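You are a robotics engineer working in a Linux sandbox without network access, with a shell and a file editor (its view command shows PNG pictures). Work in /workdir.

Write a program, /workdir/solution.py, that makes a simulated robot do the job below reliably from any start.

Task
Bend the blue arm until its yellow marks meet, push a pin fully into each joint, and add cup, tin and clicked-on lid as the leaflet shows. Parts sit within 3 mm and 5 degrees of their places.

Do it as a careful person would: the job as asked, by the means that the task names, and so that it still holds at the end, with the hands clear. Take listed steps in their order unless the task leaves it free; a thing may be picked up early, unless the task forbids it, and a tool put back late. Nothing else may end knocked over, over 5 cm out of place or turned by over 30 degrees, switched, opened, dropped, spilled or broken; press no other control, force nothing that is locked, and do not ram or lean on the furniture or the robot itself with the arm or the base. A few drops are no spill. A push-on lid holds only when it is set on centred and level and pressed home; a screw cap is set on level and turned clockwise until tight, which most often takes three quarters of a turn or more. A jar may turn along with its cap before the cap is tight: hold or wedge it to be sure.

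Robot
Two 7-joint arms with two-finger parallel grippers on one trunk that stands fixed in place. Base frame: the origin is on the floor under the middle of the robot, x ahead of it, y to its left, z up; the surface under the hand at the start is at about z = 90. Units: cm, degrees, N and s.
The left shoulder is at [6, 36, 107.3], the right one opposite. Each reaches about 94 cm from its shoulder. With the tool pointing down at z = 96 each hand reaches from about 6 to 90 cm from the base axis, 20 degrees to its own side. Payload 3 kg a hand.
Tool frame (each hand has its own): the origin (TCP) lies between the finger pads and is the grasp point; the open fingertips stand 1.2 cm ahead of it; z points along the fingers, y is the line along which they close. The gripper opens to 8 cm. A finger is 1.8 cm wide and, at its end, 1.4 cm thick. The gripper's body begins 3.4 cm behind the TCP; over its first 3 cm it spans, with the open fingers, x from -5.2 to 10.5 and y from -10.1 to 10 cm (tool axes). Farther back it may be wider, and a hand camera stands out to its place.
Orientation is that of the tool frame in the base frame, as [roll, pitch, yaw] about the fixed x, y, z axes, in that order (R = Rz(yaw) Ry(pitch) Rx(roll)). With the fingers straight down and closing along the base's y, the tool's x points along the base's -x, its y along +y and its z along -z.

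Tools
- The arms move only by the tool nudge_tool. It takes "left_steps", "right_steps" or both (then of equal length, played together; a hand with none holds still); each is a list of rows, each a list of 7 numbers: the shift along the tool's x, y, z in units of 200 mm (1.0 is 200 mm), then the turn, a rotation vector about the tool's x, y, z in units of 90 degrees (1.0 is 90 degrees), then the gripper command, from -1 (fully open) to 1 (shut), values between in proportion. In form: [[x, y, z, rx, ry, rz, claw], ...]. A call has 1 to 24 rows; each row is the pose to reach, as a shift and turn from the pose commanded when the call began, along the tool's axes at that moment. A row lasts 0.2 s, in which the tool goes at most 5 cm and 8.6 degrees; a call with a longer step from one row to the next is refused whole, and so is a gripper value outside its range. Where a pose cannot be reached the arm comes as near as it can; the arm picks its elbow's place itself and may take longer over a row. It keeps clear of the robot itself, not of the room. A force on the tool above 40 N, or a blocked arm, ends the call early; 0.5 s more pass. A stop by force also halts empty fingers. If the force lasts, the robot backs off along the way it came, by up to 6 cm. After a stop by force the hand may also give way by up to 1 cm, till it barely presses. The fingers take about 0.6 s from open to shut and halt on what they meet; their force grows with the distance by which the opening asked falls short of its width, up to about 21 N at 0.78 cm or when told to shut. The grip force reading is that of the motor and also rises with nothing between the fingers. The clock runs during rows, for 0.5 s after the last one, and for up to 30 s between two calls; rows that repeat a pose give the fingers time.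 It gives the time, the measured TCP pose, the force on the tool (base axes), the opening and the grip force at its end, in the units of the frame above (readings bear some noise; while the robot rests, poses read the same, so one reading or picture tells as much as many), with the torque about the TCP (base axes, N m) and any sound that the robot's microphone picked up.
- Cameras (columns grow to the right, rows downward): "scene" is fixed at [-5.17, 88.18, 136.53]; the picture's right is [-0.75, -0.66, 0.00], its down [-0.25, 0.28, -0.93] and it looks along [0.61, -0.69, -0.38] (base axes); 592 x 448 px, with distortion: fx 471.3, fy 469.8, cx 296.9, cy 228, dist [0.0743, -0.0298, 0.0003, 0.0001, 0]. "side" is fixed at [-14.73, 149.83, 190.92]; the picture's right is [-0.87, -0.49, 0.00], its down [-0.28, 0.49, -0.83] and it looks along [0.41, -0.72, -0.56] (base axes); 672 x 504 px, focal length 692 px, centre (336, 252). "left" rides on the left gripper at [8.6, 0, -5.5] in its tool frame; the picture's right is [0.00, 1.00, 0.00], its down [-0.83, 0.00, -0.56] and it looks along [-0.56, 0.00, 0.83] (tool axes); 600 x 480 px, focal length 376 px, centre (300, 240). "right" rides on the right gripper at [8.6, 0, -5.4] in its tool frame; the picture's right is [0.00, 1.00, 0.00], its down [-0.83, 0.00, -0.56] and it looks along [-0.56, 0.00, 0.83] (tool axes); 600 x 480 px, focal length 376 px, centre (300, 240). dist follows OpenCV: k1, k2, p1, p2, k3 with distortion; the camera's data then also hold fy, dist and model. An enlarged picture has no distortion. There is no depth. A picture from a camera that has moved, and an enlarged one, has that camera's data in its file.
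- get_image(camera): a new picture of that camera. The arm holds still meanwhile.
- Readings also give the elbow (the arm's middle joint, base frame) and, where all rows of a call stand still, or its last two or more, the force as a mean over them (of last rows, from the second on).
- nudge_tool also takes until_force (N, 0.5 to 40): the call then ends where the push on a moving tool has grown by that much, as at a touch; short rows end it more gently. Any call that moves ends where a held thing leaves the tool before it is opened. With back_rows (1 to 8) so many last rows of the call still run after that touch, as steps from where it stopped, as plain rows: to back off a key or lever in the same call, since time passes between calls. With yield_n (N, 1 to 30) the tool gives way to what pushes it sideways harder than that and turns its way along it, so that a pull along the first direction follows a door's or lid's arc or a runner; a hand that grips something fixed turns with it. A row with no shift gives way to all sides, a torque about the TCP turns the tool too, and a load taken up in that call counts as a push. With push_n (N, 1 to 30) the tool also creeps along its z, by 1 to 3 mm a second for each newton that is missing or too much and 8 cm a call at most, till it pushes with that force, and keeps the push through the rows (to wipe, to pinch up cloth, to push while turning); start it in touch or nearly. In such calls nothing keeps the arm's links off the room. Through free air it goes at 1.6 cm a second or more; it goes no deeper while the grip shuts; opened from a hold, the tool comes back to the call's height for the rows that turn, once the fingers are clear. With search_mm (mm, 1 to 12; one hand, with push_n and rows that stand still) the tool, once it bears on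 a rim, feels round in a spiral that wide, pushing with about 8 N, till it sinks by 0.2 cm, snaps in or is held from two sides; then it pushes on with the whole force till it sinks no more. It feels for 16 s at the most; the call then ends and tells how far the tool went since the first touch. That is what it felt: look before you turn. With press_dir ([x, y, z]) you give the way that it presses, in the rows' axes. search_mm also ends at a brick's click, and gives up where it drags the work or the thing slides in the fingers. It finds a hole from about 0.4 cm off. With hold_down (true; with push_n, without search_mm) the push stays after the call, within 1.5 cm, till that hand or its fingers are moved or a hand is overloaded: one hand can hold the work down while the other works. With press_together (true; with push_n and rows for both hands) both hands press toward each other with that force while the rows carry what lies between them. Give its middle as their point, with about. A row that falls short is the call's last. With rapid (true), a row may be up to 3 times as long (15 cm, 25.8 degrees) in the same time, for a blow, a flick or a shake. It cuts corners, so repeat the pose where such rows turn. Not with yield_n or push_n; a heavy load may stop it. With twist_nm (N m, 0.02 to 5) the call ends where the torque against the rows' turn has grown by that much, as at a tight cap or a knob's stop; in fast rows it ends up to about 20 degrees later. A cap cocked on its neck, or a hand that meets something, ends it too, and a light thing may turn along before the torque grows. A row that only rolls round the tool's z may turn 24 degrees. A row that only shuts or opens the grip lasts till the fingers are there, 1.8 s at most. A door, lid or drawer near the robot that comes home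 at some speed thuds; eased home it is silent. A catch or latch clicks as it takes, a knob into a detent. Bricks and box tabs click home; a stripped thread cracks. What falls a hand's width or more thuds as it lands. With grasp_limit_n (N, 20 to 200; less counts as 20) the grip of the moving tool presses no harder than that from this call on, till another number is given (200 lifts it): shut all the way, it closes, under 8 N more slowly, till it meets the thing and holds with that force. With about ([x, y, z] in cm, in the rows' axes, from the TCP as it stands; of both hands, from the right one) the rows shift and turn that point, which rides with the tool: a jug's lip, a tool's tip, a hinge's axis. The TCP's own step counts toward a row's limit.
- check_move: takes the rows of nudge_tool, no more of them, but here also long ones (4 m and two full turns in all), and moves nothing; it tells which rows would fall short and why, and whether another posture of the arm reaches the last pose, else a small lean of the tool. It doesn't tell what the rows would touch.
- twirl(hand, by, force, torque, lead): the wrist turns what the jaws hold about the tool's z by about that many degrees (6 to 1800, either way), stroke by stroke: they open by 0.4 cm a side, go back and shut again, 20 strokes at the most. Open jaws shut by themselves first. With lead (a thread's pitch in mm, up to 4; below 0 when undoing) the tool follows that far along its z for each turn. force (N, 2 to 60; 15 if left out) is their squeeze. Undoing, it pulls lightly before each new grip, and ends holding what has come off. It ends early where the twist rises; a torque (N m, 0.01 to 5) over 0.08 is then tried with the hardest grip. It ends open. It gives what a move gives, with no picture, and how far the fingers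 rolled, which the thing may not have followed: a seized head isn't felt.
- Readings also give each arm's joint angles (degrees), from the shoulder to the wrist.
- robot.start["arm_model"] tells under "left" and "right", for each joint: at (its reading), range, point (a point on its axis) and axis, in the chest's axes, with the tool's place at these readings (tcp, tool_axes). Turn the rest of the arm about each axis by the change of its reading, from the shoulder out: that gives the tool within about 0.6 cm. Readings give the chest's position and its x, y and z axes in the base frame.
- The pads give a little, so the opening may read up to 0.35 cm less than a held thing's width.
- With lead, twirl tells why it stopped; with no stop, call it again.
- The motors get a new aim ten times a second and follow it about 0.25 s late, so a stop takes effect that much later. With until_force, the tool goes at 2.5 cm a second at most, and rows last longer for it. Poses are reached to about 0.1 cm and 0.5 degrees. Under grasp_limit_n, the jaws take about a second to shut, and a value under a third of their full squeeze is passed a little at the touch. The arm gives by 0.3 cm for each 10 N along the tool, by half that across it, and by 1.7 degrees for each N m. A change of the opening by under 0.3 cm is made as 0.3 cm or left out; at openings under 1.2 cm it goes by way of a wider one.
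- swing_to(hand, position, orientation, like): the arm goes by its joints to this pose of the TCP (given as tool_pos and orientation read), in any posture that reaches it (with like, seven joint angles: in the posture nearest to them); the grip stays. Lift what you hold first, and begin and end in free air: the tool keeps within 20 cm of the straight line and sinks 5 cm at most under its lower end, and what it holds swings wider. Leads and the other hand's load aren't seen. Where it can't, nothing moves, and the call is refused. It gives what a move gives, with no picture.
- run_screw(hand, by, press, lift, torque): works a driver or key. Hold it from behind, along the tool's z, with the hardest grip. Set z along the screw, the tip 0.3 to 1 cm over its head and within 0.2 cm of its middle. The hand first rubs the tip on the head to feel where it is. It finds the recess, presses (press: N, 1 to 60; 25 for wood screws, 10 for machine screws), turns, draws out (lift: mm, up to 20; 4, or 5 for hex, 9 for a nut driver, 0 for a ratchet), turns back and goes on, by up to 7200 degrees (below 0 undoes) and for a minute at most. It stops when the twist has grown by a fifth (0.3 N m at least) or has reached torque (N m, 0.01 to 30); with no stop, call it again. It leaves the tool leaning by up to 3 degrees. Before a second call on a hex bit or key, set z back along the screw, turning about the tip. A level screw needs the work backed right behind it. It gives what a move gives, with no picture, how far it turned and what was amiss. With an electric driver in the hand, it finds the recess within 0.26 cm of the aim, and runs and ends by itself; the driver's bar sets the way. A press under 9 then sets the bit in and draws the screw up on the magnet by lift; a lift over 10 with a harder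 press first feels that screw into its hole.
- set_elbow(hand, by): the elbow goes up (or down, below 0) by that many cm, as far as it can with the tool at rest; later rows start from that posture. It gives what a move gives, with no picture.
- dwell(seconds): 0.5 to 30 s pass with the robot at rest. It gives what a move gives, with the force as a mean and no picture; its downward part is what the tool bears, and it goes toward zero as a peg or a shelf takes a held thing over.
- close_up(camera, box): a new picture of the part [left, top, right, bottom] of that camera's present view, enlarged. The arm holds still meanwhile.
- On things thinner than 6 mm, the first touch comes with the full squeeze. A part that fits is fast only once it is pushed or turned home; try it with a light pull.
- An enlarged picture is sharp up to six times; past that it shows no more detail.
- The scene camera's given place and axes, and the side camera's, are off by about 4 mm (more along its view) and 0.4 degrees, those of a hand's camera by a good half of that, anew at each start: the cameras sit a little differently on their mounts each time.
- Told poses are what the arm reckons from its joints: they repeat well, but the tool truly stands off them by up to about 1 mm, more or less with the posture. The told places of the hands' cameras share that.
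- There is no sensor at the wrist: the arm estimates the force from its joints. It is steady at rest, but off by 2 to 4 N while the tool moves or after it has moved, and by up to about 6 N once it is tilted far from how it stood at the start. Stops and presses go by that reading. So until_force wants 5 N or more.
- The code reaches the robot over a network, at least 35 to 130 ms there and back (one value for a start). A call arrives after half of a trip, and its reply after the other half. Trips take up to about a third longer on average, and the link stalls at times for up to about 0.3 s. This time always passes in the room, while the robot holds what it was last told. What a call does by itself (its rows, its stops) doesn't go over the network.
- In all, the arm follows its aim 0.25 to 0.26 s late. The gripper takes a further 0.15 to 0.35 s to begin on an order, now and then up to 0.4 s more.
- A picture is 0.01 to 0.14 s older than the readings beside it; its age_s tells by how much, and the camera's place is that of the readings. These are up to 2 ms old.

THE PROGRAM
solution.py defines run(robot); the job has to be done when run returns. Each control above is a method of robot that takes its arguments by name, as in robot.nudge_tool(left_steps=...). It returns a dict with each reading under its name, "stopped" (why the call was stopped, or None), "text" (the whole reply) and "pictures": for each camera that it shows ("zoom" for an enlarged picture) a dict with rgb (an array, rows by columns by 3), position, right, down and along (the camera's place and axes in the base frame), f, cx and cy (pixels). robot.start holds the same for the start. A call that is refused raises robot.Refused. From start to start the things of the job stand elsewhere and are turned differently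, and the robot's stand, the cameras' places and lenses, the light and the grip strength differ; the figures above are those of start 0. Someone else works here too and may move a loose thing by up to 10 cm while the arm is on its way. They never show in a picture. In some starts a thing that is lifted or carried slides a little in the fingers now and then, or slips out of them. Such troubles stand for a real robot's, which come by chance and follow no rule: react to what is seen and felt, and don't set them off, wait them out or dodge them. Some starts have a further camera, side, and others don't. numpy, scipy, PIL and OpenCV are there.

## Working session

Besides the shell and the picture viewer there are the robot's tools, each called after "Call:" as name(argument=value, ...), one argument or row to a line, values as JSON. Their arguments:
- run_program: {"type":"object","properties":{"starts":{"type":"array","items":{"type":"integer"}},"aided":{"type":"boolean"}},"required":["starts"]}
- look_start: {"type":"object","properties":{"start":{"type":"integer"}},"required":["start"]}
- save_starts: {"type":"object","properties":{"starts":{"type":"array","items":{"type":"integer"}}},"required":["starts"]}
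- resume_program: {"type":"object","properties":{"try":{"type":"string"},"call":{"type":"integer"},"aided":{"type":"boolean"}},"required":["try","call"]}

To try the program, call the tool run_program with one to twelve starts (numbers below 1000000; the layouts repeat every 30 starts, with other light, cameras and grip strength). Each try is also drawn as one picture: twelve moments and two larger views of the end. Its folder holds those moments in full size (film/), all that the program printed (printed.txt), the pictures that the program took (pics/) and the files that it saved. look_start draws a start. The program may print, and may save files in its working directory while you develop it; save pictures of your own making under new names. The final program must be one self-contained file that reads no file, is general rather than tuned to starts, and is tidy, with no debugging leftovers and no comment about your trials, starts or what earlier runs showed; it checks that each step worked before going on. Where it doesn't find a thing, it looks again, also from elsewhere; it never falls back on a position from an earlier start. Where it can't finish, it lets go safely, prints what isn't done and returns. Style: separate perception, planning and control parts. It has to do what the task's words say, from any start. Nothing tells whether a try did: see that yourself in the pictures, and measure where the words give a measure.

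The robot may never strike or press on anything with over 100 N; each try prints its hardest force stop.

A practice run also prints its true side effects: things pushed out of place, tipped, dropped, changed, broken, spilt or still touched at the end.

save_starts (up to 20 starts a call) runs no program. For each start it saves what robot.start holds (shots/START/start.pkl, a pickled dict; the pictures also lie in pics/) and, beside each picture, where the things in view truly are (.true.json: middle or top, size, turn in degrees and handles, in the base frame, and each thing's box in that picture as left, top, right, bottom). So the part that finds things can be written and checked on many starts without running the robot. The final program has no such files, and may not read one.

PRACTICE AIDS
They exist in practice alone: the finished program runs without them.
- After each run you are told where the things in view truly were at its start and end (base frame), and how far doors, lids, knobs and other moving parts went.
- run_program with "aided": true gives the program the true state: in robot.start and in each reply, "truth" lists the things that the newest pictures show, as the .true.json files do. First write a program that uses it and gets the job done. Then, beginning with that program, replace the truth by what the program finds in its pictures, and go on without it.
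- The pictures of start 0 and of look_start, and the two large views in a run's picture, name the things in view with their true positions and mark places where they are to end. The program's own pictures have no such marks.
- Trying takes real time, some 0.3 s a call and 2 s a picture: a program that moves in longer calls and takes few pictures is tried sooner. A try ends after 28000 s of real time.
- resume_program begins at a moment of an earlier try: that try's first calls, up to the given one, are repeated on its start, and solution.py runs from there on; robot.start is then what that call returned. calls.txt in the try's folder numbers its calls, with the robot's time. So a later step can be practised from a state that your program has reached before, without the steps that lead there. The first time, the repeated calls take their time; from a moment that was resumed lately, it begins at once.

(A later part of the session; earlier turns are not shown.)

```bash
cd /workdir && cat src/d_parts.py src/e_tracker.py src/f_kinematics.py
```

```text
# --------------------------------------------------------------------------
# Perception: finding the loose parts
# --------------------------------------------------------------------------

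# How each part can come to rest: the rise of its axis, and the height of its frame.
RESTS = {"pin": ((0, HEAD_RADIUS), (90, HEAD_HALF)), "cup": ((90, 0), (8, 1.76), (-90, CUP_TOP)),
         "tin": ((90, 0), (9, 1.68), (-90, TIN_TOP), (-7, 2.85)), "lid": ((90, 0), (-35, 2.62), (-90, 3.3))}
# The point on each part's axis that catches the eye, and how far from it the eye may be caught.
EYE_CATCHER = {"pin": (0.0, 0.6), "cup": (2.8, 2.0), "tin": (4.0, 3.0), "lid": (1.5, 2.0)}
GRAIN = 0.15


def log_slopes(view, blur):
    """How the logarithms of the colours change along rows and columns, per blur pixels."""
    logs = cv2.GaussianBlur(np.log(view.rgb + 8.0), (0, 0), 0.9 * blur)
    return [cv2.Sobel(logs, cv2.CV_32F, *order, scale=blur / 8) for order in ((1, 0), (0, 1))]


def eye_catchers(view, kind, others):
    """Pixels at which a part of some kind may be, the likeliest first."""
    scale = view.f * max(0.5, -view.camera.z[2]) / (view.camera.p[2] - TABLE)
    free = ~view.mask([part for part in others if part[0] is not LINKS[0][0]])
    reddish, yellowish = tinted(view.rgb, (1, -1, 0)), tinted(view.rgb, (0, 1, -1))
    if kind == "pin":
        cue = cv2.GaussianBlur(np.float32(free & (reddish > 0.65) & (yellowish < 0.4)), (0, 0), 0.5 * scale) / 0.3
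    elif kind == "cup":
        cue = cv2.GaussianBlur(np.float32(free & (reddish > 0.25) & (yellowish > 0.5)), (0, 0), 1.8 * scale) / 0.2
    else:
        u, v = (np.tanh(slope.mean(2) / 0.08) * free for slope in log_slopes(view, max(1.0, GRAIN * scale)))
        uu, uv, vv = (cv2.GaussianBlur(product, (0, 0), 1.6 * scale) for product in (u * u, u * v, v * v))
        cue = ((uu + vv) / 2 - np.hypot((uu - vv) / 2, uv)) / 0.025
    rows, columns = np.nonzero((cue > 1) & (cue >= cv2.dilate(cue, np.ones((round(1.5 * scale),) * 2))) & free)
    pixels = np.column_stack([columns, rows])[np.argsort(-cue[rows, columns])]
    spots = view.on_level(pixels, TABLE + 1)
    return pixels[(spots[:, 0] > AREA_X[0]) & (spots[:, 0] < AREA_X[1]) & (np.abs(spots[:, 1]) < AREA_Y[1])][:8]


def matching_poses(view, kind, pixel, rests, scene, others):
    """Resting poses of a part near a pixel, the one whose outline lies best on the picture's edges first."""
    along, reach = EYE_CATCHER[kind]
    floor = scene.floor_at(view.on_level(pixel, TABLE + 1.5))
    grain = max(1.0, GRAIN * view.f / ((view.on_level(pixel, floor + 1) - view.camera.p) @ view.camera.z))
    slopes = log_slopes(view, grain)
    steps = np.arange(-round(reach / GRAIN), round(reach / GRAIN) + 1) * grain
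    shifts = np.array(list(itertools.product(steps, steps)))
    found = []
    for rise, height in rests:
        for turn in range(0, 360, 12) if abs(rise) < 90 else (0,):
            axis = heading(turn) * polar(rise)[0] + Z * polar(rise)[1]

            def pose_at(spot):
                return frame_on(view.on_level(spot, floor + height + along * axis[2]) - along * axis, axis)

            edges = Edges(view, Thing(kind, pose_at(pixel)).placed(), others, 0.5)
            if len(edges.pixels) > 8:
                across = sum(view.sample(edges.pixels + shifts[:, None], slope) * edges.normals[:, i:i + 1]
                             for i, slope in enumerate(slopes))
                strength = np.where(edges.tints.any(1), -(across * edges.tints).sum(2), np.abs(across.mean(2)))
                scores = np.tanh(strength / 0.1).sum(1) / (len(edges.pixels) + 8)
                found.append((scores.max(), pose_at(pixel + shifts[scores.argmax()])))
    return [pose for _, pose in sorted(found, key=lambda match: -match[0])]


def distinct(poses):
    """Those of the poses whose axes differ well from all before them."""
    kept = []
    for pose in poses:
        if all(angle_between(pose.z, other.z) > 30 for other in kept):
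            kept.append(pose)
    return kept


def fit_part(kind, guess, views, others, spread, frame=np.eye(3), reaches=(0.5, 0.25, 0.12)):
    """A part's pose near a guess, and the fit. spread holds the shifts and turns to expect in a frame."""
    pivot = guess(Z * EYE_CATCHER[kind][0])

    def pose_of(values):
        turn = spin(frame @ values[3:])
        return Pose(pivot + frame @ values[:3] + turn @ (guess.p - pivot), turn @ guess.R)

    fit = fit_edges(views, lambda values: Thing(kind, pose_of(values)).placed(), np.zeros(6),
                    np.diag(np.square(spread)), reaches, others=others, spacing=0.25 if kind == "pin" else 0.4,
                    tolerance=0.07)
    return pose_of(fit.values), fit


def settled(kind, pose, scene):
    """The resting pose that is nearest to a pose. A part may lean where it lies on something."""
    rise = 90 - angle_between(pose.z, Z)
    rest, height = min(RESTS[kind], key=lambda rest: abs(rest[0] - rise))
    axis = pose.z if 5 < abs(rest - rise) < 20 else heading(azimuth(pose.z)) * polar(rest)[0] + Z * polar(rest)[1]
    return frame_on(np.append(pose.p[:2], scene.floor_at(pose.p) + height), axis)


def fit_resting(kind, guess, views, scene, others):
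    spread = (0.6, 0.6, 0.02) + ((0.2, 0.2, 0.2) if abs(guess.z[2]) > 0.95 else (1.5, 1.5, 15))
    pose, fit = fit_part(kind, settled(kind, guess, scene), views, others, spread)
    return settled(kind, pose, scene), fit


# --------------------------------------------------------------------------
# Perception: keeping the scene up to date
# --------------------------------------------------------------------------

COUNTS = {"cup": 1, "pin": 4, "tin": 1, "lid": 1}
MOUNT_SPREAD = (0.2, 0.2, 0.3, 0.25, 0.25, 0.25)
# How far the tool may truly stand off its told pose.
STRAY_SPREAD = (0.07, 0.07, 0.07, 0.1, 0.1, 0.1)
TRUSTED = 0.52


class Tracker:
    """Follows the things on the table, and learns how each hand's camera truly sits on its mount.

    The scene holds the blue arm where it stands relative to the tool's told pose at the last look;
    offset tells how far that is from its true place.
    """

    def __init__(self):
        self.scene = Scene()
        self.mounts, self.offset = np.zeros(12), np.zeros(8)
        self.covariance = np.diag(np.square((1, 1, 0.05, 4, 1, 1, 1, 1) + 2 * MOUNT_SPREAD))
        self.unseen = table_cells(TABLE + 1, 3.0).reshape(-1, 3)

    @staticmethod
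    def camera(view, mounts, stray=np.zeros(6)):
        first = 6 * HANDS.index(view.hand)
        true_mount = view.tool @ small_pose(stray) @ CAMERA @ small_pose(mounts[first:first + 6])
        return true_mount @ (view.tool @ CAMERA).inverse() @ view.told

    def survey(self, views):
        """Find the blue arm, the furniture and the parts. Tells whether the blue arm was found."""
        scene = self.scene
        base = find_base(views)
        if base is None:
            return False
        scene.arm = np.append(base, np.zeros(4))
        if not self.find_joints(views):
            scene.arm = None
            return False
        for name, solid, find in (("holder", HOLDER, find_holder), ("leaflet", LEAFLET, find_leaflet)):
            pose = find(views, scene.solids())
            if pose is not None:
                scene.furniture[name] = (solid, pose)
        self.search(views)
        return True

    def fit_arm(self, views, arm, covariance, reaches, links=5):
        """Fit the first links of the blue arm, the cameras' mounts and how the tool strays in each view."""
        prior = np.concatenate([arm, self.mounts, np.zeros(6 * len(views))])
        return fit_edges(views, lambda values: blue_arm(values[:8], links), prior,
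                         block_diag(covariance, np.diag(np.square(STRAY_SPREAD * len(views)))), reaches,
                         lambda values, i: self.camera(views[i], values[8:20], values[20 + 6 * i:]),
                         self.scene.solids(links=0), 0.5)

    def adopt(self, fit, views):
        """Take a fit over if all links agree with the views, and tell whether they do."""
        worst = fit.worst([link for link, items in enumerate(LINKS) for _ in items])
        self.last=fit
        good = fit.quality > 0.6 and fit.count > 40 and worst > 0.5
        if good:
            self.covariance, self.mounts = fit.covariance[:20, :20], fit.values[8:20]
            self.offset[:3] = -views[0].tool.R @ fit.values[20:23] * (len(views) == 1)
            self.scene.set_arm(fit.values[:8] + self.offset)
        for view in views:
            view.camera = self.camera(view, self.mounts)
        return good

    def find_joints(self, views):
        """Find all joint angles afresh, from the base outward."""
        arm, covariance = self.scene.arm - self.offset, self.covariance.copy()
        covariance[4:8, 4:8] += np.eye(4) * 10.0 ** 2
        for joint in range(4):
            arm = self.fit_arm(views, arm, covariance, (1.0, 0.5, 0.25), joint + 1).values[:8]
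            arm[4 + joint] = find_angle(views, arm, joint, self.scene.solids(links=0))
        return self.adopt(self.fit_arm(views, arm, covariance, (0.8, 0.4, 0.2, 0.12)), views)

    def loosen(self, joints, spread):
        """Take in that some joints may have turned by about so much."""
        for joint in joints:
            self.covariance[4 + joint, 4 + joint] += spread ** 2

    def follow_arm(self, view):
        """Refit the blue arm. Tells whether the view shows it as expected."""
        return self.adopt(self.fit_arm([view], self.scene.arm - self.offset, self.covariance, (0.7, 0.4, 0.2, 0.12)),
                          [view])

    def follow_parts(self, view, held=None):
        """Refit the loose parts that the view should show, and look for any that have been moved."""
        scene = self.scene
        for thing in scene.things:
            others = scene.solids([thing])
            if thing.link is None and thing is not held and view.shows(thing, others, 0.7):
                pose, fit = fit_resting(thing.kind, thing.pose, [view], scene, others)
                thing.sure = fit.quality > TRUSTED
                if thing.sure:
                    thing.pose, thing.view = pose, view
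        self.search([view])

    def missing(self, kind):
        return COUNTS[kind] - sum(thing.sure for thing in self.scene.things if thing.kind == kind)

    def search(self, views):
        scene = self.scene
        for kind, view in itertools.product(COUNTS, views):
            for rests in (RESTS[kind][:1], RESTS[kind][1:]):
                if self.missing(kind) > 0 or (rests[0] == RESTS[kind][0] and kind in ("pin", "cup")):
                    self.search_view(kind, rests, view, views)
        for kind in COUNTS:
            if self.missing(kind) <= 0:
                scene.things = [thing for thing in scene.things if thing.sure or thing.kind != kind]
        for view in views:
            self.unseen = self.unseen[~view.sees(self.unseen, scene.solids())] if len(self.unseen) else self.unseen

    def search_view(self, kind, rests, view, views):
        scene = self.scene

        def known():
            return scene.solids([thing for thing in scene.things if not thing.sure])

        for pixel in eye_catchers(view, kind, known()):
            fits = [fit_resting(kind, guess, views, scene, known())
                    for guess in distinct(matching_poses(view, kind, pixel, rests, scene, known()))[:3]]
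            if fits:
                pose, fit = max(fits, key=lambda pair: pair[1].quality)
                thing = Thing(kind, pose, view)
                if (fit.quality > TRUSTED and fit.count > 25 and view.shows(thing, known(), 0.4)
                        and clearance(thing.bulk(), known()) > -0.7):
                    self.enter(thing)

    def enter(self, found):
        """Add a part to the scene, as the nearest one of its kind that has been lost if there is any."""
        lost = [thing for thing in self.scene.loose(found.kind) if not thing.sure]
        if lost:
            thing = min(lost, key=lambda thing: np.linalg.norm(thing.pose.p - found.pose.p))
            thing.pose, thing.view, thing.sure = found.pose, found.view, True
        else:
            self.scene.things.append(found)

    def measure(self, thing, guesses, view, spread, frame):
        """Fit a part from several guesses. Gives its pose, or None where the view does not show it."""
        others = self.scene.solids([thing])
        fits = [fit_part(thing.kind, guess, [view], others, spread, frame, (0.7, 0.35, 0.18, 0.1))
                for guess in guesses]
        pose, fit = max(fits, key=lambda pair: pair[1].count * pair[1].quality)
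        self.last=fit
        return pose if fit.quality > TRUSTED and fit.count > 15 else None

    def in_hand(self, thing, view):
        """The pose of a held part, which may have slid or turned between the fingers."""
        tool = view.tool
        guesses = [tool @ Pose(R=spin(Y * turn)) @ tool.inverse() @ thing.pose for turn in (0, -15, 15, -30, 30)]
        return self.measure(thing, guesses, view, (0.6, 0.12, 0.6, 1.5, 10, 1.5), tool.R)

    def in_place(self, thing, goal, view):
        """The pose of a part that has been left at its goal, and may stand proud of it."""
        guesses = [goal.pose.shifted(-proud * goal.way) for proud in (0, 0.7, 1.4, 2.1)]
        return self.measure(thing, guesses, view, (0.2, 0.2, 0.6, 4, 4, 1), goal.pose.R)

# --------------------------------------------------------------------------
# Planning: the robot's kinematics
# --------------------------------------------------------------------------


class Chain:
    """One of the robot's arms, from the model that the robot tells at the start."""

    def __init__(self, model, chest):
        self.at = np.array(model["at"], float)
        self.low, self.high = np.array(model["range"], float).T
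        self.points = chest(model["point"])
        self.axes = unit(np.array(model["axis"], float) @ chest.R.T)
        tool_axes = Rotation.from_matrix(np.array(model["tool_axes"], float).T).as_matrix()
        self.home = chest @ Pose(model["tcp"], tool_axes)
        self.cross = np.array([np.cross(np.eye(3), a) for a in self.axes])
        self.square = self.cross @ self.cross

    def frames(self, q):
        """For joint angles of shape (n, 7): how each link has turned and shifted from the model's."""
        angle = np.radians(q - self.at)[..., None, None]
        turns = np.eye(3) + np.sin(angle) * self.cross + (1 - np.cos(angle)) * self.square
        shifts = self.points - np.einsum("njab,jb->nja", turns, self.points)
        for j in range(1, 7):
            shifts[:, j] = shifts[:, j - 1] + np.einsum("nab,nb->na", turns[:, j - 1], shifts[:, j])
            turns[:, j] = turns[:, j - 1] @ turns[:, j]
        return turns, shifts

    def tool(self, q):
        turns, shifts = self.frames(np.atleast_2d(q))
        return Pose(shifts[0, 6], turns[0, 6]) @ self.home

    def room(self, q):
        """Degrees to the nearest joint limit."""
        return np.minimum(q - self.low, self.high - q).min(-1)

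    def solve(self, places, turns, seeds, steps=40):
        """Joint angles for a batch of tool poses, kept off the limits, and which were reached."""
        q = np.array(seeds, float)
        for step in range(steps + 1):
            R, p = self.frames(q)
            tip = p[:, 6] + R[:, 6] @ self.home.p
            twist = Rotation.from_matrix(turns @ (R[:, 6] @ self.home.R).transpose(0, 2, 1)).as_rotvec()
            error = np.hstack([places - tip, 30 * twist])
            if step == steps:
                return q, np.linalg.norm(error, axis=1) < 0.15
            ways = np.einsum("njab,jb->nja", R, self.axes)
            arms = tip[:, None] - p - np.einsum("njab,jb->nja", R, self.points)
            J = np.concatenate([np.cross(ways, arms), 30 * ways], 2)
            inverse = J @ np.linalg.inv(J.transpose(0, 2, 1) @ J + 2.0 * np.eye(6))
            away = np.exp((self.low - q) / 15) - np.exp((q - self.high) / 15)
            away *= 0.4 * (step < steps - 4)
            change = away + np.einsum("njk,nk->nj", inverse, error - np.einsum("njk,nj->nk", J, away))
            change = np.degrees(change)
            change *= np.minimum(1, 25 / np.maximum(np.abs(change).max(1, keepdims=True), 1e-9))
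            q = np.clip(q + change, self.low + 1, self.high - 1)
```

```bash
cd /workdir && cat src/g_motion.py src/g_move_looks.py
```

```text
# --------------------------------------------------------------------------
# Planning: keeping clear of things
# --------------------------------------------------------------------------

# The room that fingers, gripper and arm must keep, and what all of them keep more in a swing.
FINGER_ROOM, GRIPPER_ROOM, ARM_ROOM, SWING_ROOM = 0.12, 0.4, 1.2, 2.0
JOINT_ROOM = 6.0


def balls(xs, ys, zs, radius):
    return np.array([(x, y, z, radius) for x in xs for y in ys for z in zs], float)


GRIPPER = np.vstack([
    balls((-1.55, 1.55), np.linspace(-9.7, 9.7, 15), (-3.9,), 0.5),
    balls((0,), np.linspace(-8.2, 8.2, 8), (-6.0, -8.6), 2.15),
    balls((-4.8, -3.3), (-1.25, 1.25), (-4.9, -6.35, -7.8), 0.45),
    [(x, y, -12.0, 1.3) for x, y in circle(3.2, n=10)],
    [(0, 0, -9.0, 3.3), (0, 0, -14.5, 4.5), (8.9, 0, -6.6, 2.1), (6.0, 0, -8.0, 0.9), (4.2, 0, -8.8, 0.9),
     (-2, 4, -12.8, 2.4), (-4, 2, -12.8, 2.4), (-4, 6, -12.5, 2.0), (-6, 4, -12.5, 2.0)],
]) + (0, 0, 0, GRIPPER_ROOM)


def finger_balls(gap):
    """Points on both fingers, with the room that they need as radius."""
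    sections = ((1.2, 0.9, (0, 0.7, 1.4)), (0.25, 0.9, (0, 1.4)), (-0.7, 0.9, (0, 1.4)),
                (-1.6, 1.0, (0.6, 2.0)), (-2.4, 1.05, (1.0, 2.6)), (-3.4, 1.05, (2.6,)))
    return np.vstack([balls((-half, 0, half) if z > 1 else (-half, half),
                            [side * (gap / 2 + y) for y in ys for side in (1, -1)], (z,), FINGER_ROOM)
                      for z, half, ys in sections])


def carried(spheres, places, turns):
    """Spheres of shape (m, 4) or (n, m, 4), put into each of n frames."""
    centres = spheres[..., :3] @ turns.transpose(0, 2, 1) + places[:, None]
    return np.concatenate([centres, np.broadcast_to(spheres[..., 3:], centres.shape[:2] + (1,))], -1)


def clearance(spheres, obstacles, reach=4.0):
    """For each row of spheres, the least distance from the obstacles, up to reach."""
    centres, radii = spheres[..., :3].reshape(-1, 3), spheres[..., 3].reshape(-1)
    x, y, z = np.ascontiguousarray(centres.T)
    pad = radii + reach
    least = np.full(len(centres), reach)
    for solid, pose in obstacles:
        corners = pose(solid.corners)
        low, high = corners.min(0), corners.max(0)
        near = np.flatnonzero((z - pad < high[2]) & (y - pad < high[1]) & (y + pad > low[1])
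                              & (x - pad < high[0]) & (x + pad > low[0]))
        if len(near):
            apart = solid.clearance((centres[near] - pose.p) @ pose.R) - radii[near]
            least[near] = np.minimum(least[near], apart)
    return least.reshape(spheres.shape[:-1]).min(-1)


def above(spheres, height):
    return (spheres[..., 2] - spheres[..., 3]).min(-1) - height


def apart(a, b):
    """The least distance between two sets of spheres, row by row."""
    between = np.linalg.norm(a[..., :, None, :3] - b[..., None, :, :3], axis=-1)
    return (between - a[..., :, None, 3] - b[..., None, :, 3]).min((-1, -2))


class Body:
    """Spheres that cover one of the robot's arms."""

    def __init__(self, chain):
        self.chain = chain
        shoulder, upper, elbow, wrist = chain.points[1:5]
        ahead = chain.axes[4] * np.sign(chain.axes[4] @ (wrist - elbow))
        side, tool = chain.axes[5], chain.home
        motor = tool(Z * -20.7)
        near = [(0, shoulder - 12 * Z, 7), (0, shoulder - 24 * Z, 9), (1, shoulder - 6 * chain.axes[1], 7),
                (1, shoulder + 6 * chain.axes[1], 7)]
        near += [(2, shoulder + (upper - shoulder) * share, 6.5) for share in (0.3, 0.55, 0.8)]
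        middle = [(2, elbow + chain.axes[3] * out, 6.3) for out in (-5, 5)]
        middle += [(4, wrist - ahead * back + side * out, radius)
                   for back, out, radius in ((30, 0, 6.2), (22, 1.5, 6.0), (15, 6, 4.3))]
        far = [(4, wrist - 8 * ahead + 8.5 * side, 4.0), (4, wrist + 7.5 * side, 5.5), (4, wrist + 3 * side, 5.4),
               (5, wrist - side, 4.8), (5, (wrist + motor) / 2, 4.8), (5, motor - 3.5 * tool.z, 5.0),
               (5, motor + tool.z, 4.8)]
        hand = [(6, tool(centre), radius) for centre, radius in (
            ((0, 0, -1), 4.5), ((0, -7, -7), 4.5), ((0, 7, -7), 4.5), ((-1, 0, -8), 5), ((8.5, 0, -7), 2.6),
            ((-4.5, 4.5, -12.5), 3.2))]
        parts = near + middle + far + hand
        self.links = np.array([link for link, _, _ in parts])
        self.spheres = np.array([(*centre, radius) for _, centre, radius in parts])
        self.near, self.middle, self.far = np.cumsum([len(near), len(middle), len(far)])

    def at(self, q):
        """The spheres, the tool's places and the tool's axes for joint angles of shape (n, 7)."""
        R, p = self.chain.frames(q)
        spheres = np.tile(self.spheres, (len(q), 1, 1))
        spheres[..., :3] = np.einsum("nmab,mb->nma", R[:, self.links], self.spheres[:, :3]) + p[:, self.links]
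        return spheres, p[:, 6] + R[:, 6] @ self.chain.home.p, R[:, 6] @ self.chain.home.R


class Step:
    """One pose of a way, with the fingers' gap, the load, and what is to be kept clear of there.

    The gripper and the arm keep clear of the obstacles and of the touched solids, the fingers of
    the obstacles only. The load's spheres are given in the tool's frame.
    """

    def __init__(self, pose, gap, obstacles, touched=(), load=None, room=0.0):
        self.pose, self.gap, self.load, self.room = pose, gap, load, room
        self.obstacles, self.touched = obstacles, touched


class Way:
    """Steps for a hand to go through in straight lines. The first and last lie in free air."""

    def __init__(self, steps, cost, choice=None, group=None):
        self.steps, self.cost, self.choice, self.group = steps, cost, choice, group
        self.hand = self.joints = None

    @property
    def poses(self):
        return [step.pose for step in self.steps]


class Planner:
    """Chooses among ways, and finds postures and swings for them."""

    def __init__(self, start):
        chest = Pose(start["chest position"], np.array(start["chest axes"], float).T)
        self.chains = {hand: Chain(start["arm_model"][hand], chest) for hand in HANDS}
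        self.bodies = {hand: Body(self.chains[hand]) for hand in HANDS}
        self.stands = np.array([(*picture["position"], 8.0) for name, picture in start["pictures"].items()
                                if name not in HANDS]).reshape(-1, 4)
        self.floor = TABLE
        self.random = np.random.default_rng(0)

    def hand_slack(self, steps):
        """For steps among the same obstacles: the room to spare, and that from the table."""
        places = np.array([step.pose.p for step in steps])
        turns = np.array([step.pose.R for step in steps])
        outlines = {gap: finger_balls(gap) for gap in {step.gap for step in steps}}
        fingers = np.array([outlines[step.gap] for step in steps])
        if steps[0].load is not None:
            fingers = np.concatenate([fingers, [step.load for step in steps]], 1)
        fingers, gripper = carried(fingers, places, turns), carried(GRIPPER, places, turns)
        first = steps[0]
        slack = np.minimum(clearance(fingers, first.obstacles),
                           clearance(gripper, list(first.obstacles) + list(first.touched)))
        slack = np.minimum(slack, above(gripper, self.floor))
        return slack - first.room, above(fingers, self.floor) - first.room

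    def arm_slack(self, hand, q, postures, obstacles):
        """The room that the arm's links have to spare from the things, the table and the robot."""
        body = self.bodies[hand]
        spheres = body.at(q)[0]
        links = spheres[:, body.near:body.far]
        other = np.vstack([self.bodies[OTHER[hand]].at(postures[OTHER[hand]][None])[0][0], self.stands])
        return np.min([clearance(links, obstacles, 6.0) - ARM_ROOM, above(links, self.floor) - ARM_ROOM,
                       links[..., 0].min(1) + 14, apart(spheres[:, body.near:], other) - 3,
                       apart(spheres[:, body.middle:], spheres[:, :body.near]) - 1,
                       apart(spheres[:, body.far:], spheres[:, body.near:body.middle]) + 1], 0)

    def clear_ways(self, ways):
        """The ways on which the hand touches nothing, made dearer the closer they pass."""
        least = np.full(len(ways), 1.5)
        left = np.arange(len(ways))
        for k in np.argsort([step.room for step in ways[0].steps], kind="stable") if ways else ():
            if len(left):
                slack, height = self.hand_slack([ways[i].steps[k] for i in left])
                least[left] = np.minimum(least[left], slack + ways[0].steps[k].room / 2)
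                left = left[(slack > 0) & (height > 0)]
        for i in left:
            ways[i].cost += 1.5 * (1.5 - least[i]) ** 2
        return [ways[i] for i in left]

    def track(self, hand, ways, q, postures):
        """What it costs the arm to go through each way from its posture q; inf where it cannot."""
        chain = self.chains[hand]
        room, slack = chain.room(q), np.full(len(q), 4.0)
        for k, step in enumerate(ways[0].steps):
            live = np.flatnonzero((room > JOINT_ROOM) & (slack > 0))
            if len(live):
                poses = [ways[i].steps[k].pose for i in live]
                q[live], reached = chain.solve(np.array([pose.p for pose in poses]),
                                               np.array([pose.R for pose in poses]), q[live], 4)
                room[live] = np.minimum(room[live], np.where(reached, chain.room(q[live]), 0))
                solids = list(step.obstacles) + list(step.touched)
                slack[live] = np.minimum(slack[live], self.arm_slack(hand, q[live], postures, solids) - step.room)
        cost = 3 * np.maximum(0, 1 - room / 30) ** 2 + 2 * (1 - slack / 4) ** 2
        return np.where((room > JOINT_ROOM) & (slack > 0), cost, np.inf)

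    def reachable(self, hand, ways, postures, keep=10, seeds=8):
        """Copies of the cheapest clear ways of each group that a hand can take, with a posture for each."""
        chain, now = self.chains[hand], postures[hand]
        groups = {}
        for way in sorted(ways, key=lambda way: way.cost):
            groups.setdefault(way.group, []).append(way)
        tried = [way for group in groups.values() for way in group[:keep] for _ in range(seeds)]
        if not tried:
            return []
        q = chain.at + self.random.normal(size=(len(tried), 7)) * (40, 20, 40, 20, 60, 30, 0)
        q[:, 6] = self.random.uniform(chain.low[6], chain.high[6], len(q))
        q[::seeds] = now
        q, reached = chain.solve(np.array([way.steps[0].pose.p for way in tried]),
                                 np.array([way.steps[0].pose.R for way in tried]),
                                 np.clip(q, chain.low + 5, chain.high - 5), 30)
        costs = self.track(hand, tried, q.copy(), postures) + 0.004 * np.linalg.norm(q - now, axis=1)
        costs = np.where(reached, costs, np.inf).reshape(-1, seeds)
        found = []
        for row, best in enumerate(costs.argmin(1)):
            if np.isfinite(costs[row, best]):
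                way = copy.copy(tried[row * seeds])
                way.hand, way.joints, way.cost = hand, q[row * seeds + best], way.cost + costs[row, best]
                found.append(way)
        return sorted(found, key=lambda way: way.cost)

    def still_open(self, hand, way, postures):
        """Whether a way can be taken from the posture that the arm has now."""
        for step in way.steps:
            step.room = 0.0
        return bool(self.clear_ways([way])) and np.isfinite(
            self.track(hand, [way], postures[hand][None].copy(), postures)[0])

    def swing_slack(self, hand, q, postures, step):
        _, places, turns = self.bodies[hand].at(q)
        outline = [GRIPPER, finger_balls(step.gap)] + ([] if step.load is None else [step.load])
        spheres = carried(np.vstack(outline), places, turns)
        return np.min([clearance(spheres, step.obstacles), above(spheres, self.floor),
                       self.arm_slack(hand, q, postures, step.obstacles)], 0)

    def route(self, hand, goal, postures, step, roundabout=False):
        """Postures that lead to the goal by straight joint moves through free air, or None."""
        chain, start = self.chains[hand], postures[hand]
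        ends = self.swing_slack(hand, np.array([start, goal]), postures, step)

        def free(a, b):
            q = np.linspace(a, b, 2 + int(np.abs(b - a).max() / 2.5))
            wanted = np.min([np.full(len(q), SWING_ROOM + 1.0)] + [
                slack - 0.4 + 0.04 * np.abs(q - end).max(1) for slack, end in zip(ends, (start, goal))], 0)
            return (self.swing_slack(hand, q, postures, step) > wanted).all()

        trees = [[[start]], [[goal]]]
        paths = [[start, goal]] if not roundabout and free(start, goal) else []
        for attempt in range(0 if paths else 500):
            if len(paths) >= 4 or (paths and attempt > 80):
                break
            centre = start + (goal - start) * self.random.uniform()
            via = np.clip(centre + self.random.normal(size=7) * min(45, 12 + 0.4 * attempt),
                          chain.low + 10, chain.high - 10)
            if self.swing_slack(hand, via[None], postures, step)[0] > SWING_ROOM + 1.0:
                nearest = [min(tree, key=lambda path: np.linalg.norm(path[-1] - via)) for tree in trees]
                joined = [free(path[-1], via) for path in nearest]
                if all(joined):
                    paths.append(nearest[0] + [via] + nearest[1][::-1])
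                elif any(joined):
                    trees[joined.index(True)].append(nearest[joined.index(True)] + [via])
        if not paths:
            return None
        path = min(paths, key=lambda path: np.linalg.norm(np.diff(path, axis=0), axis=1).sum())
        hops, i = [], 0
        while i < len(path) - 1:
            j = next(j for j in range(len(path) - 1, i, -1)
                     if j == i + 1 or (not roundabout and free(path[i], path[j])))
            hops, i = hops + self.hops(hand, path[i], path[j]), j
        return hops

    def hops(self, hand, a, b):
        """A joint move cut into pieces in which the tool neither strays nor sinks much."""
        places = self.bodies[hand].at(np.linspace(a, b, 13))[1]
        strays = np.linalg.norm(places - np.linspace(places[0], places[-1], 13), axis=1).max()
        sinks = min(places[0, 2], places[-1, 2]) - places[:, 2].min()
        if strays < 13 and sinks < 3:
            return [b]
        return self.hops(hand, a, (a + b) / 2) + self.hops(hand, (a + b) / 2, b)


# --------------------------------------------------------------------------
# Planning: where to look from
# --------------------------------------------------------------------------

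# What the hands keep out of until the things on the table have been found.
UNKNOWN = [(box(45, 110, -60, 70, TABLE, TABLE + 31), Pose())]
# The first looks, each as the hand, the camera's place and the point it aims at.
SURVEY = (("right", vec(32, -42, 138), vec(56, -38, TABLE)), ("right", vec(36, -12, 138), vec(62, -4, TABLE)),
          ("right", vec(50, -28, 140), vec(78, 6, TABLE + 6)), ("left", vec(38, 14, 138), vec(68, 20, TABLE)),
          ("left", vec(52, 44, 141), vec(78, 18, TABLE + 4)), ("left", vec(34, 46, 138), vec(58, 38, TABLE)))


def look_ways(eye, target, obstacles, hiders=()):
    """Poses of an open hand whose camera sees the target from near the given place."""
    frame, distance = axes_along(eye - target), np.linalg.norm(eye - target)
    ways = []
    for tilt, turn in [(0, 0)] + list(itertools.product((12, 25, 40), range(0, 360, 60))):
        out = frame @ spin(heading(turn) * tilt) @ Z
        place = target + distance * out
        if first_hit(hiders, place, (target - place)[None])[0][0] > 1 - 1.0 / distance:
            for roll in range(-135, 181, 45):
                camera = Pose(place, axes(-out, Y if abs(out[1]) < 0.9 else X) @ spin(Z * roll))
                step = Step(camera @ CAMERA.inverse(), 8.0, obstacles, room=SWING_ROOM)
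                ways.append(Way([step], tilt / 8 + abs(roll) / 200))
    return ways
```

```bash
cd /workdir && cat src/h_ways.py src/j_control.py
```

```text
# --------------------------------------------------------------------------
# Planning: ways to bend the joints
# --------------------------------------------------------------------------


class Grip:
    """Where the tool takes hold of a link: its pose in the link's frame, the width there and the solids touched."""

    def __init__(self, link, pose, width, touched, cost):
        self.link, self.pose, self.width, self.touched, self.cost = link, pose, width, touched, cost


def grip_poses(x, spot, side):
    """The two poses that come from one side onto a spot in a link's plane and close across that plane."""
    return [Pose(np.append(x, spot), axes(np.append(0, -polar(side)), np.append(0, polar(side + flip))))
            for flip in (90, -90)]


def arm_grips(link, touched, faces, along, places, edges):
    return [Grip(link, pose, faces[1] - faces[0] + 0.2, touched,
                 abs(lean) / 60 + abs(place - places[1]) / 8 + (edge - edges[0]) / 3)
            for place in places for edge in edges for lean in (-40, -20, 0, 20, 40)
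            for pose in grip_poses(np.mean(faces), place * polar(along) + edge * polar(along - 90), along - 90 + lean)]


def ring_grips():
    centre = Pose((*WRIST_RING[:2], 0))
    return [Grip(4, centre @ Pose(R=spin(Z * turn)) @ pose, 5.1, LINKS[4][-1:], abs(side - 120) / 60 + abs(turn) / 40)
            for side in (90, 98, 106, 113, 120, 130, 140, 160) for turn in (0, -20, 20, -40, 40)
            for pose in grip_poses(0, (0, 0), side)]


UPPER_GRIPS = arm_grips(2, LINKS[2][:1], FRONT, 110, (9, 11, 12.5), (1.0, 1.8))
FOREARM_GRIPS = arm_grips(3, LINKS[3][:2], BACK, 235, (6.5, 8, 9.5), (2.2, 2.9))
GRIPS = (FOREARM_GRIPS + UPPER_GRIPS, UPPER_GRIPS, FOREARM_GRIPS, ring_grips())


def bend_ways(scene, joint, grips):
    """Ways that take hold of a link, turn a joint until its marks meet, and let go."""
    arms = [with_angle(scene.arm, joint, angle) for angle in np.linspace(scene.arm[4 + joint], 0, 5)]
    stages = [(link_poses(arm), scene.solids(arm=arm)) for arm in arms]
    ways = []
    for grip in grips:
        def step(stage, back, room=0.0):
            frames, solids = stages[stage]
            touched = [part for part in solids if part[0] in grip.touched and not room]
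            return Step((frames[grip.link] @ grip.pose).backed(back), min(8.0, grip.width + 2.6),
                        [part for part in solids if part not in touched], touched, room=room)
        steps = [step(0, 9, SWING_ROOM), step(0, 4)] + [step(stage, 0) for stage in range(5)]
        short_lever = joint == 0 and grip.link == 2
        ways.append(Way(steps + [step(4, 4), step(4, 9, SWING_ROOM)], grip.cost + 1.5 * short_lever, grip))
    return ways


# --------------------------------------------------------------------------
# Planning: ways to pick parts up and to put them in
# --------------------------------------------------------------------------

ROLLS = range(0, 360, 15)
RISE, AWAY = 2.5, 7.5


class Hold:
    """A part's frame in the tool's, its width between the fingers, and whether it can be put in so."""

    def __init__(self, kind, seat, width, cost, fitting=True):
        self.kind, self.seat, self.width, self.cost, self.fitting = kind, seat, width, cost, fitting
        self.opening = min(8.0, width + (1.8 if kind == "pin" else 2.4))
        self.load = np.array([(*seat(Z * z), radius) for z, radius in BULK[kind]])

    def seated(self, seat):
        return Hold(self.kind, seat, self.width, self.cost, self.fitting)

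    def tool_for(self, pose, roll):
        return pose @ Pose(R=spin(Z * roll)) @ self.seat.inverse()


def leaning(lean):
    """The directions down and level, in the frame of a tool that leans with its camera low."""
    turn = spin(Y * lean)
    return turn @ Z, turn @ X


def pin_holds():
    """Holds across the head, across the shaft and from end to end, just clear of the table."""
    holds = []
    for lean in (-45, -30, -15, 0, 15, 30):
        down, level = leaning(lean)
        line = vec(0.9 * np.sign(lean), 0, 1.2) - 0.57 * down + level * np.linspace(-2, 2, 81)[:, None]
        spot = line[(np.abs(line[:, 0]) < 0.91) & (line[:, 2] < 1.21)].mean(0)
        for sign in (1, -1):
            for axis, place, width, cost in ((sign * level, 0.0, 1.6, 0.0), (sign * level, 2.9, 0.6, 0.6),
                                             (sign * Y, 1.8, 5.4, 0.8)):
                fitting = place == 0 and axis[2] > -0.01
                holds.append(Hold("pin", Pose(spot - place * axis, axes(axis, -down)), width,
                                  cost + abs(lean) / 90 + 0.5 * (axis[0] > 0 and fitting), fitting))
    return holds


def vessel_holds(kind, places):
    """Holds from above and from the side at places (height, width, cost) along the axis."""
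    holds = []
    for (height, width, cost), lean in itertools.product(places, (0, 20, 35, 45, -20, -45, -65, -90)):
        down, level = leaning(lean)
        lowest = 1.2 * down[2] + 0.9 * abs(down[0])
        seat = Pose(down * (height + lowest), axes(-down, level))
        holds.append(Hold(kind, seat, width, cost + abs(lean) / 60))
    return holds


HOLDS = {"pin": pin_holds(), "tin": vessel_holds("tin", [(4.75, 4.0, 0.0)]),
         "lid": vessel_holds("lid", [(2.15, 1.76, 0.0)]), "cup": vessel_holds("cup", [(3.2, 5.0, 0.0)])}


class Goal:
    """Where a part is to go, the direction and length of its last run, and the link that carries it there."""

    def __init__(self, pose, way, run, link=None, cost=0.0):
        self.pose, self.way, self.run, self.link, self.cost = pose, way, run, link, cost


def pin_goal(scene, joint):
    link, mouth, way = HOLES[joint]
    frame = link_poses(scene.arm)[link]
    way = frame.R @ way
    return Goal(frame_on(frame(mouth) - HEAD_HALF * way, way), way, SHAFT + 1.0, link)


def tin_goal(scene):
    frame = link_poses(scene.arm)[4]
    return Goal(frame_on(frame(WRIST_RING - Z * TIN_FLANGE), frame.z), -frame.z, TIN_FLANGE + 1.2, 4)


def lid_goal(scene):
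    tin = next(thing.pose for thing in scene.things if thing.kind == "tin")
    return Goal(frame_on(tin(Z * LID_FOOT), tin.z), -tin.z, 2.8, 4)


def cup_goal(scene):
    return Goal(frame_on(link_poses(scene.arm)[0](np.append(CUP_RING[:2], PLATE_TOP)), Z), -Z, 2.0, 0)


def table_goals(scene, thing, count):
    """Free places on the table, near the thing and far from all else, to lay or stand it on."""
    spots = balls(np.arange(36, 56, 3), np.arange(max(-45, scene.arm[1] - 55), min(45, scene.arm[1] + 33), 3), (TABLE + 2,), 0)
    room = clearance(spots[:, None], scene.solids([thing]), 11.0)
    costs = 0.5 * (11 - room) + 0.02 * np.linalg.norm(spots[:, :3] - thing.pose.p, axis=1)
    costs += 0.02 * np.abs(spots[:, 0] - 45)
    goals = []
    for _ in range(count):
        spot, cost = spots[costs.argmin(), :3], costs.min()
        costs = np.where(np.linalg.norm(spots[:, :3] - spot, axis=1) < 13, np.inf, costs)
        if thing.kind == "pin":
            goals += [Goal(frame_on(spot + Z * (HEAD_RADIUS - 2) - 1.8 * heading(turn), heading(turn)), -Z, RISE,
                           cost=cost) for turn in range(0, 360, 45)]
        else:
            goals.append(Goal(frame_on(spot - 2 * Z, Z), -Z, RISE, cost=cost))
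    return goals


def ways_out(way, tool):
    """Directions in which a hand may leave after backing out against the given way, with their cost."""
    return [(-way, 0.0), (unit(-way - 1.2 * tool.z), 0.15), (unit(-way - X + 0.3 * Z), 0.4)]


def pick_ways(scene, thing, holds, only=None):
    """Ways that come down on a thing, take it and lift it."""
    others = scene.solids([thing])
    own = [part for part in thing.placed() if isinstance(part[0], Solid)]
    everything = others + own
    ways = []
    for hold, roll in itertools.product(holds, [only[0]] if only else ROLLS):
        grip = hold.tool_for(thing.pose, roll)
        if grip.z[2] < 0.1 and abs(grip.R[2, 1]) < 0.4:
            raised = grip.shifted(RISE * Z)
            for exit_, (out, cost) in enumerate(ways_out(-Z, grip)):
                if not only or exit_ == only[1]:
                    clear = raised.shifted(AWAY * out)
                    steps = [Step(clear, hold.opening, everything, room=SWING_ROOM),
                             Step(raised, hold.opening, others, own), Step(grip, hold.opening, others, own),
                             Step(raised, hold.width, others, load=hold.load),
                             Step(clear, hold.width, others, load=hold.load, room=SWING_ROOM)]
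                    way = Way(steps, hold.cost + cost + 2 * abs(grip.R[2, 1]), (roll, exit_), hold)
                    way.thing, way.hold, way.goal = thing, hold, None
                    ways.append(way)
    return ways


def pressing_pose(tool, goal):
    """The pose in which the leading edge of the shut fingers lies on the head of a seated pin."""
    ahead = goal.way @ tool.R
    edge = vec(0.9 * np.sign(ahead[0]), 0, 1.2)
    aside = unit(ahead[0] * (ahead[0] * Z - ahead[2] * X))
    return Pose(goal.pose(-HEAD_HALF * Z) - tool.R @ (edge - 0.2 * aside), tool.R)


def place_ways(scene, thing, holds, goal, only=None):
    """Ways that bring a held thing to a goal and leave it there.

    A pin is left standing proud in its hole and is then pressed home with the fingertips.
    """
    others = scene.solids([thing])
    own = [part for part in thing.placed(goal.pose) if isinstance(part[0], Solid)]
    pressed = thing.kind == "pin" and goal.link is not None
    ways = []
    for hold, roll in itertools.product(holds, [only[0]] if only else ROLLS):
        home = hold.tool_for(goal.pose, roll)
        if home.z[2] > 0.1 or (goal.link is None and abs(home.R[2, 1]) > 0.4):
            continue
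        before = home.shifted(-goal.run * goal.way)
        for (exit_, (out, cost)), proud in itertools.product(enumerate(ways_out(goal.way, home)),
                                                             (1.0, 1.5, 2.0) if pressed else (0.0,)):
            if only and (exit_, proud) != only[1:]:
                continue
            clear = before.shifted((AWAY - 2.0) * out)
            steps = [Step(clear, hold.width, others, load=hold.load, room=SWING_ROOM),
                     Step(before, hold.width, others, load=hold.load),
                     Step(home.shifted(-proud * goal.way), hold.opening, others)]
            if pressed:
                press = pressing_pose(home, goal)
                steps += [Step(press.shifted(-(proud + 1.0) * goal.way), hold.opening, others),
                          Step(press, 0.0, others)]
            gap = 0.0 if pressed else hold.opening
            steps += [Step(before, gap, others, own), Step(clear, gap, others + own, room=SWING_ROOM)]
            way = Way(steps, goal.cost + cost + 0.5 * proud, (roll, exit_, proud), hold)
            way.thing, way.hold, way.goal = thing, hold, goal
            ways.append(way)
    return ways


class Transfers:
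    """Finds a pick and a place that go together, if need be by way of a free spot on the table."""

    def __init__(self, planner, scene, postures):
        self.planner, self.scene, self.postures = planner, scene, postures

    def best(self, hand, ways, keep, seeds=6):
        """The cheapest reachable way for each hold."""
        distinct = {}
        for way in sorted(ways, key=lambda way: way.cost):
            distinct.setdefault((way.hold, way.goal, way.choice[0]), way)
        found = self.planner.reachable(hand, list(distinct.values()), self.postures(hand), keep, seeds)
        return {way.hold: way for way in reversed(found)}

    def picks(self, things, holds):
        """For each hand and hold, the cheapest way to pick up one of the things."""
        found = {}
        for thing in things:
            ways = self.planner.clear_ways(pick_ways(self.scene, thing, holds))
            for hand in HANDS:
                for hold, way in self.best(hand, ways, 24).items():
                    if (hand, hold) not in found or way.cost < found[hand, hold].cost:
                        found[hand, hold] = way
        return found

    def places(self, thing, holds, goals, hands=HANDS):
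        """For each hand and hold, the cheapest way to bring the thing to one of the goals."""
        ways = [way for goal in goals for way in self.planner.clear_ways(place_ways(self.scene, thing, holds, goal))]
        return {(hand, hold): way for hand in hands for hold, way in self.best(hand, ways, 24).items()}

    @staticmethod
    def cheapest(picks, places):
        pairs = [(picks[key], places[key]) for key in picks if key in places]
        return min(pairs, key=lambda pair: pair[0].cost + pair[1].cost, default=None)

    def plan(self, things, goal):
        """A pick and a place that bring one of the things to the goal, or at least nearer to it."""
        holds = HOLDS[things[0].kind]
        finals = self.places(things[0], [hold for hold in holds if hold.fitting], [goal])
        useful = [hold for hold in holds if any((hand, hold) in finals for hand in HANDS)]
        direct = self.cheapest(self.picks(things, useful), finals)
        if direct and direct[0].cost + direct[1].cost < 9:
            return direct
        return self.by_way_of_table(things, finals, useful) or direct

    def by_way_of_table(self, things, finals, useful):
        firsts = self.picks(things, HOLDS[things[0].kind])
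        for thing in dict.fromkeys(way.thing for way in sorted(firsts.values(), key=lambda way: way.cost)):
            mine = dict(sorted(((key, way) for key, way in firsts.items() if way.thing is thing),
                               key=lambda item: item[1].cost)[:8])
            stops, lies = [], thing.pose
            for stop in table_goals(self.scene, thing, 3):
                thing.pose = stop.pose
                onward = self.cheapest(self.picks([thing], useful), finals)
                if onward:
                    stop.cost += onward[0].cost + onward[1].cost
                    stops.append(stop)
            thing.pose = lies
            stops = sorted(stops, key=lambda stop: stop.cost)[:8]
            pair = self.cheapest(mine, self.places(thing, list({hold: 0 for _, hold in mine}), stops))
            if pair:
                return pair
        return None


# --------------------------------------------------------------------------
# Control: the robot's hands and cameras
# --------------------------------------------------------------------------


class Setback(Exception):
    """A step did not work out and is to be tried afresh."""


class Refusal(Setback):
    """The robot would not carry a call out."""


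def euler_of(R):
    pitch = math.atan2(-R[2, 0], math.hypot(R[0, 0], R[1, 0]))
    yaw = math.atan2(R[1, 0], R[0, 0])
    rest = (spin(Z * math.degrees(yaw)) @ spin(Y * math.degrees(pitch))).T @ R
    return [math.degrees(angle) for angle in (math.atan2(rest[2, 1], rest[2, 2]), pitch, yaw)]


class Hand:
    """One arm with its gripper and camera; the readings are shared with the other one."""

    def __init__(self, robot, name, readings):
        self.robot, self.name, self.readings = robot, name, readings
        self.aim = self.pose
        self.opening = self.gap

    def reading(self, what):
        return np.array(self.readings[f"{self.name}_{what}"], float)

    @property
    def pose(self):
        turn = Rotation.from_euler("xyz", self.reading("orientation"), degrees=True)
        return Pose(self.reading("tool_pos"), turn.as_matrix())

    @property
    def joints(self):
        return self.reading("joint angles")

    @property
    def gap(self):
        return float(self.reading("finger_gap"))

    @property
    def force(self):
        return self.reading("force")

    def call(self, control, **arguments):
        try:
            reply = getattr(self.robot, control)(**arguments)
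        except self.robot.Refused as refusal:
            raise Refusal(f"{control} was refused: {refusal}") from None
        self.readings.update(reply)
        return reply

    def follow(self, poses, **guard):
        """Go through closely spaced poses. Tells whether a force or a block ended that early."""
        for first in range(0, len(poses), 24):
            some = poses[first:first + 24]
            moves = [self.aim.inverse() @ pose for pose in some]
            claw = min(1.0, max(-1.0, 1 - self.opening / 4))
            rows = [[*map(float, move.p / 20), *map(float, spin_of(move.R) / 90), claw] for move in moves]
            reply = self.call("nudge_tool", **{f"{self.name}_steps": rows}, **guard)
            self.aim = some[-1]
            if reply["stopped"]:
                self.aim = self.pose
                return True
        return False

    def go(self, *poses, pace=2.5, **guard):
        """Go through the poses in straight lines, pace cm a row, and come to rest."""
        rows = []
        for pose in poses:
            rows += (rows[-1] if rows else self.aim).line_to(pose, pace, min(7.0, 4 * pace))
        return self.follow(rows + rows[-1:], **guard)

    def turn_about(self, pivot, axis, angle):
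        """Carry what is held round an axis, making up for the arm's give. Tells how far it went."""
        start, hinge = self.aim, Pose(pivot, axes_along(axis))
        first, asked, gone = azimuth(hinge.inverse()(self.pose.p)), 0.0, 0.0
        for _ in range(4):
            more = angle - gone
            if abs(more) < 0.2 or abs(asked + more - angle) > 5:
                break
            turns = np.linspace(asked, asked + more, 2 + int(abs(more) / 2.5))[1:]
            arc = [hinge @ Pose(R=spin(Z * turn)) @ hinge.inverse() @ start for turn in turns]
            stopped = self.follow(arc + arc[-1:])
            asked, gone = asked + more, (azimuth(hinge.inverse()(self.pose.p)) - first + 180) % 360 - 180
            if stopped:
                break
        return gone

    def set_gap(self, gap):
        self.opening = gap
        self.follow([self.aim] * 3)

    def swing(self, pose, joints):
        reply = self.call("swing_to", hand=self.name, position=pose.p.tolist(), orientation=euler_of(pose.R),
                          like=joints.tolist())
        self.aim = self.pose if reply["stopped"] else pose
        if reply["stopped"]:
            raise Setback(f"a swing was stopped: {reply['stopped']}")

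    def picture(self, box=None):
        if box is None:
            shot = self.call("get_image", camera=self.name)["pictures"][self.name]
        else:
            shot = self.call("close_up", camera=self.name, box=[float(edge) for edge in box])["pictures"]["zoom"]
        return View(shot, self.name, self.pose, self.gap)


class Mover:
    """Takes one hand at a time to where its next way begins, while the other one waits aside."""

    def __init__(self, robot):
        self.readings = dict(robot.start)
        self.hands = {name: Hand(robot, name, self.readings) for name in HANDS}
        self.planner = Planner(robot.start)
        self.rests = {name: Pose((34, 52 * SIDE[name], 130), axes(-Z, -X)) for name in HANDS}
        self.parked = {name: chain.solve(self.rests[name].p[None], self.rests[name].R[None], chain.at[None])[0][0]
                       for name, chain in self.planner.chains.items()}

    def postures(self, name):
        """The posture of this arm, and that in which the other one will wait."""
        return {name: self.hands[name].joints, OTHER[name]: self.parked[OTHER[name]]}

    def cheapest(self, ways, names=HANDS, keep=24, seeds=8):
        """The clear ways that a hand can take, the cheapest first."""
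        ways = self.planner.clear_ways(ways)
        found = [way for name in names for way in self.planner.reachable(name, ways, self.postures(name), keep, seeds)]
        return sorted(found, key=lambda way: way.cost)

    def swing(self, name, joints, step):
        hand, chain = self.hands[name], self.planner.chains[name]
        for attempt in range(3):
            route = self.planner.route(name, joints, {n: self.hands[n].joints for n in HANDS}, step, attempt > 0)
            if route is None:
                raise Setback("no free route")
            try:
                for q in route[:-1]:
                    hand.swing(chain.tool(q), q)
                return hand.swing(step.pose, joints)
            except Refusal:
                continue
        raise Setback("the swings were refused")

    def park(self, name, obstacles):
        hand = self.hands[name]
        if hand.aim.distance(self.rests[name])[0] > 1:
            self.swing(name, self.parked[name], Step(self.rests[name], hand.gap, obstacles))

    def begin(self, way):
        """Bring the way's hand to its first pose."""
        first = way.steps[0]
        self.park(OTHER[way.hand], first.obstacles)
        self.swing(way.hand, way.joints, first)
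        return self.hands[way.hand]
```

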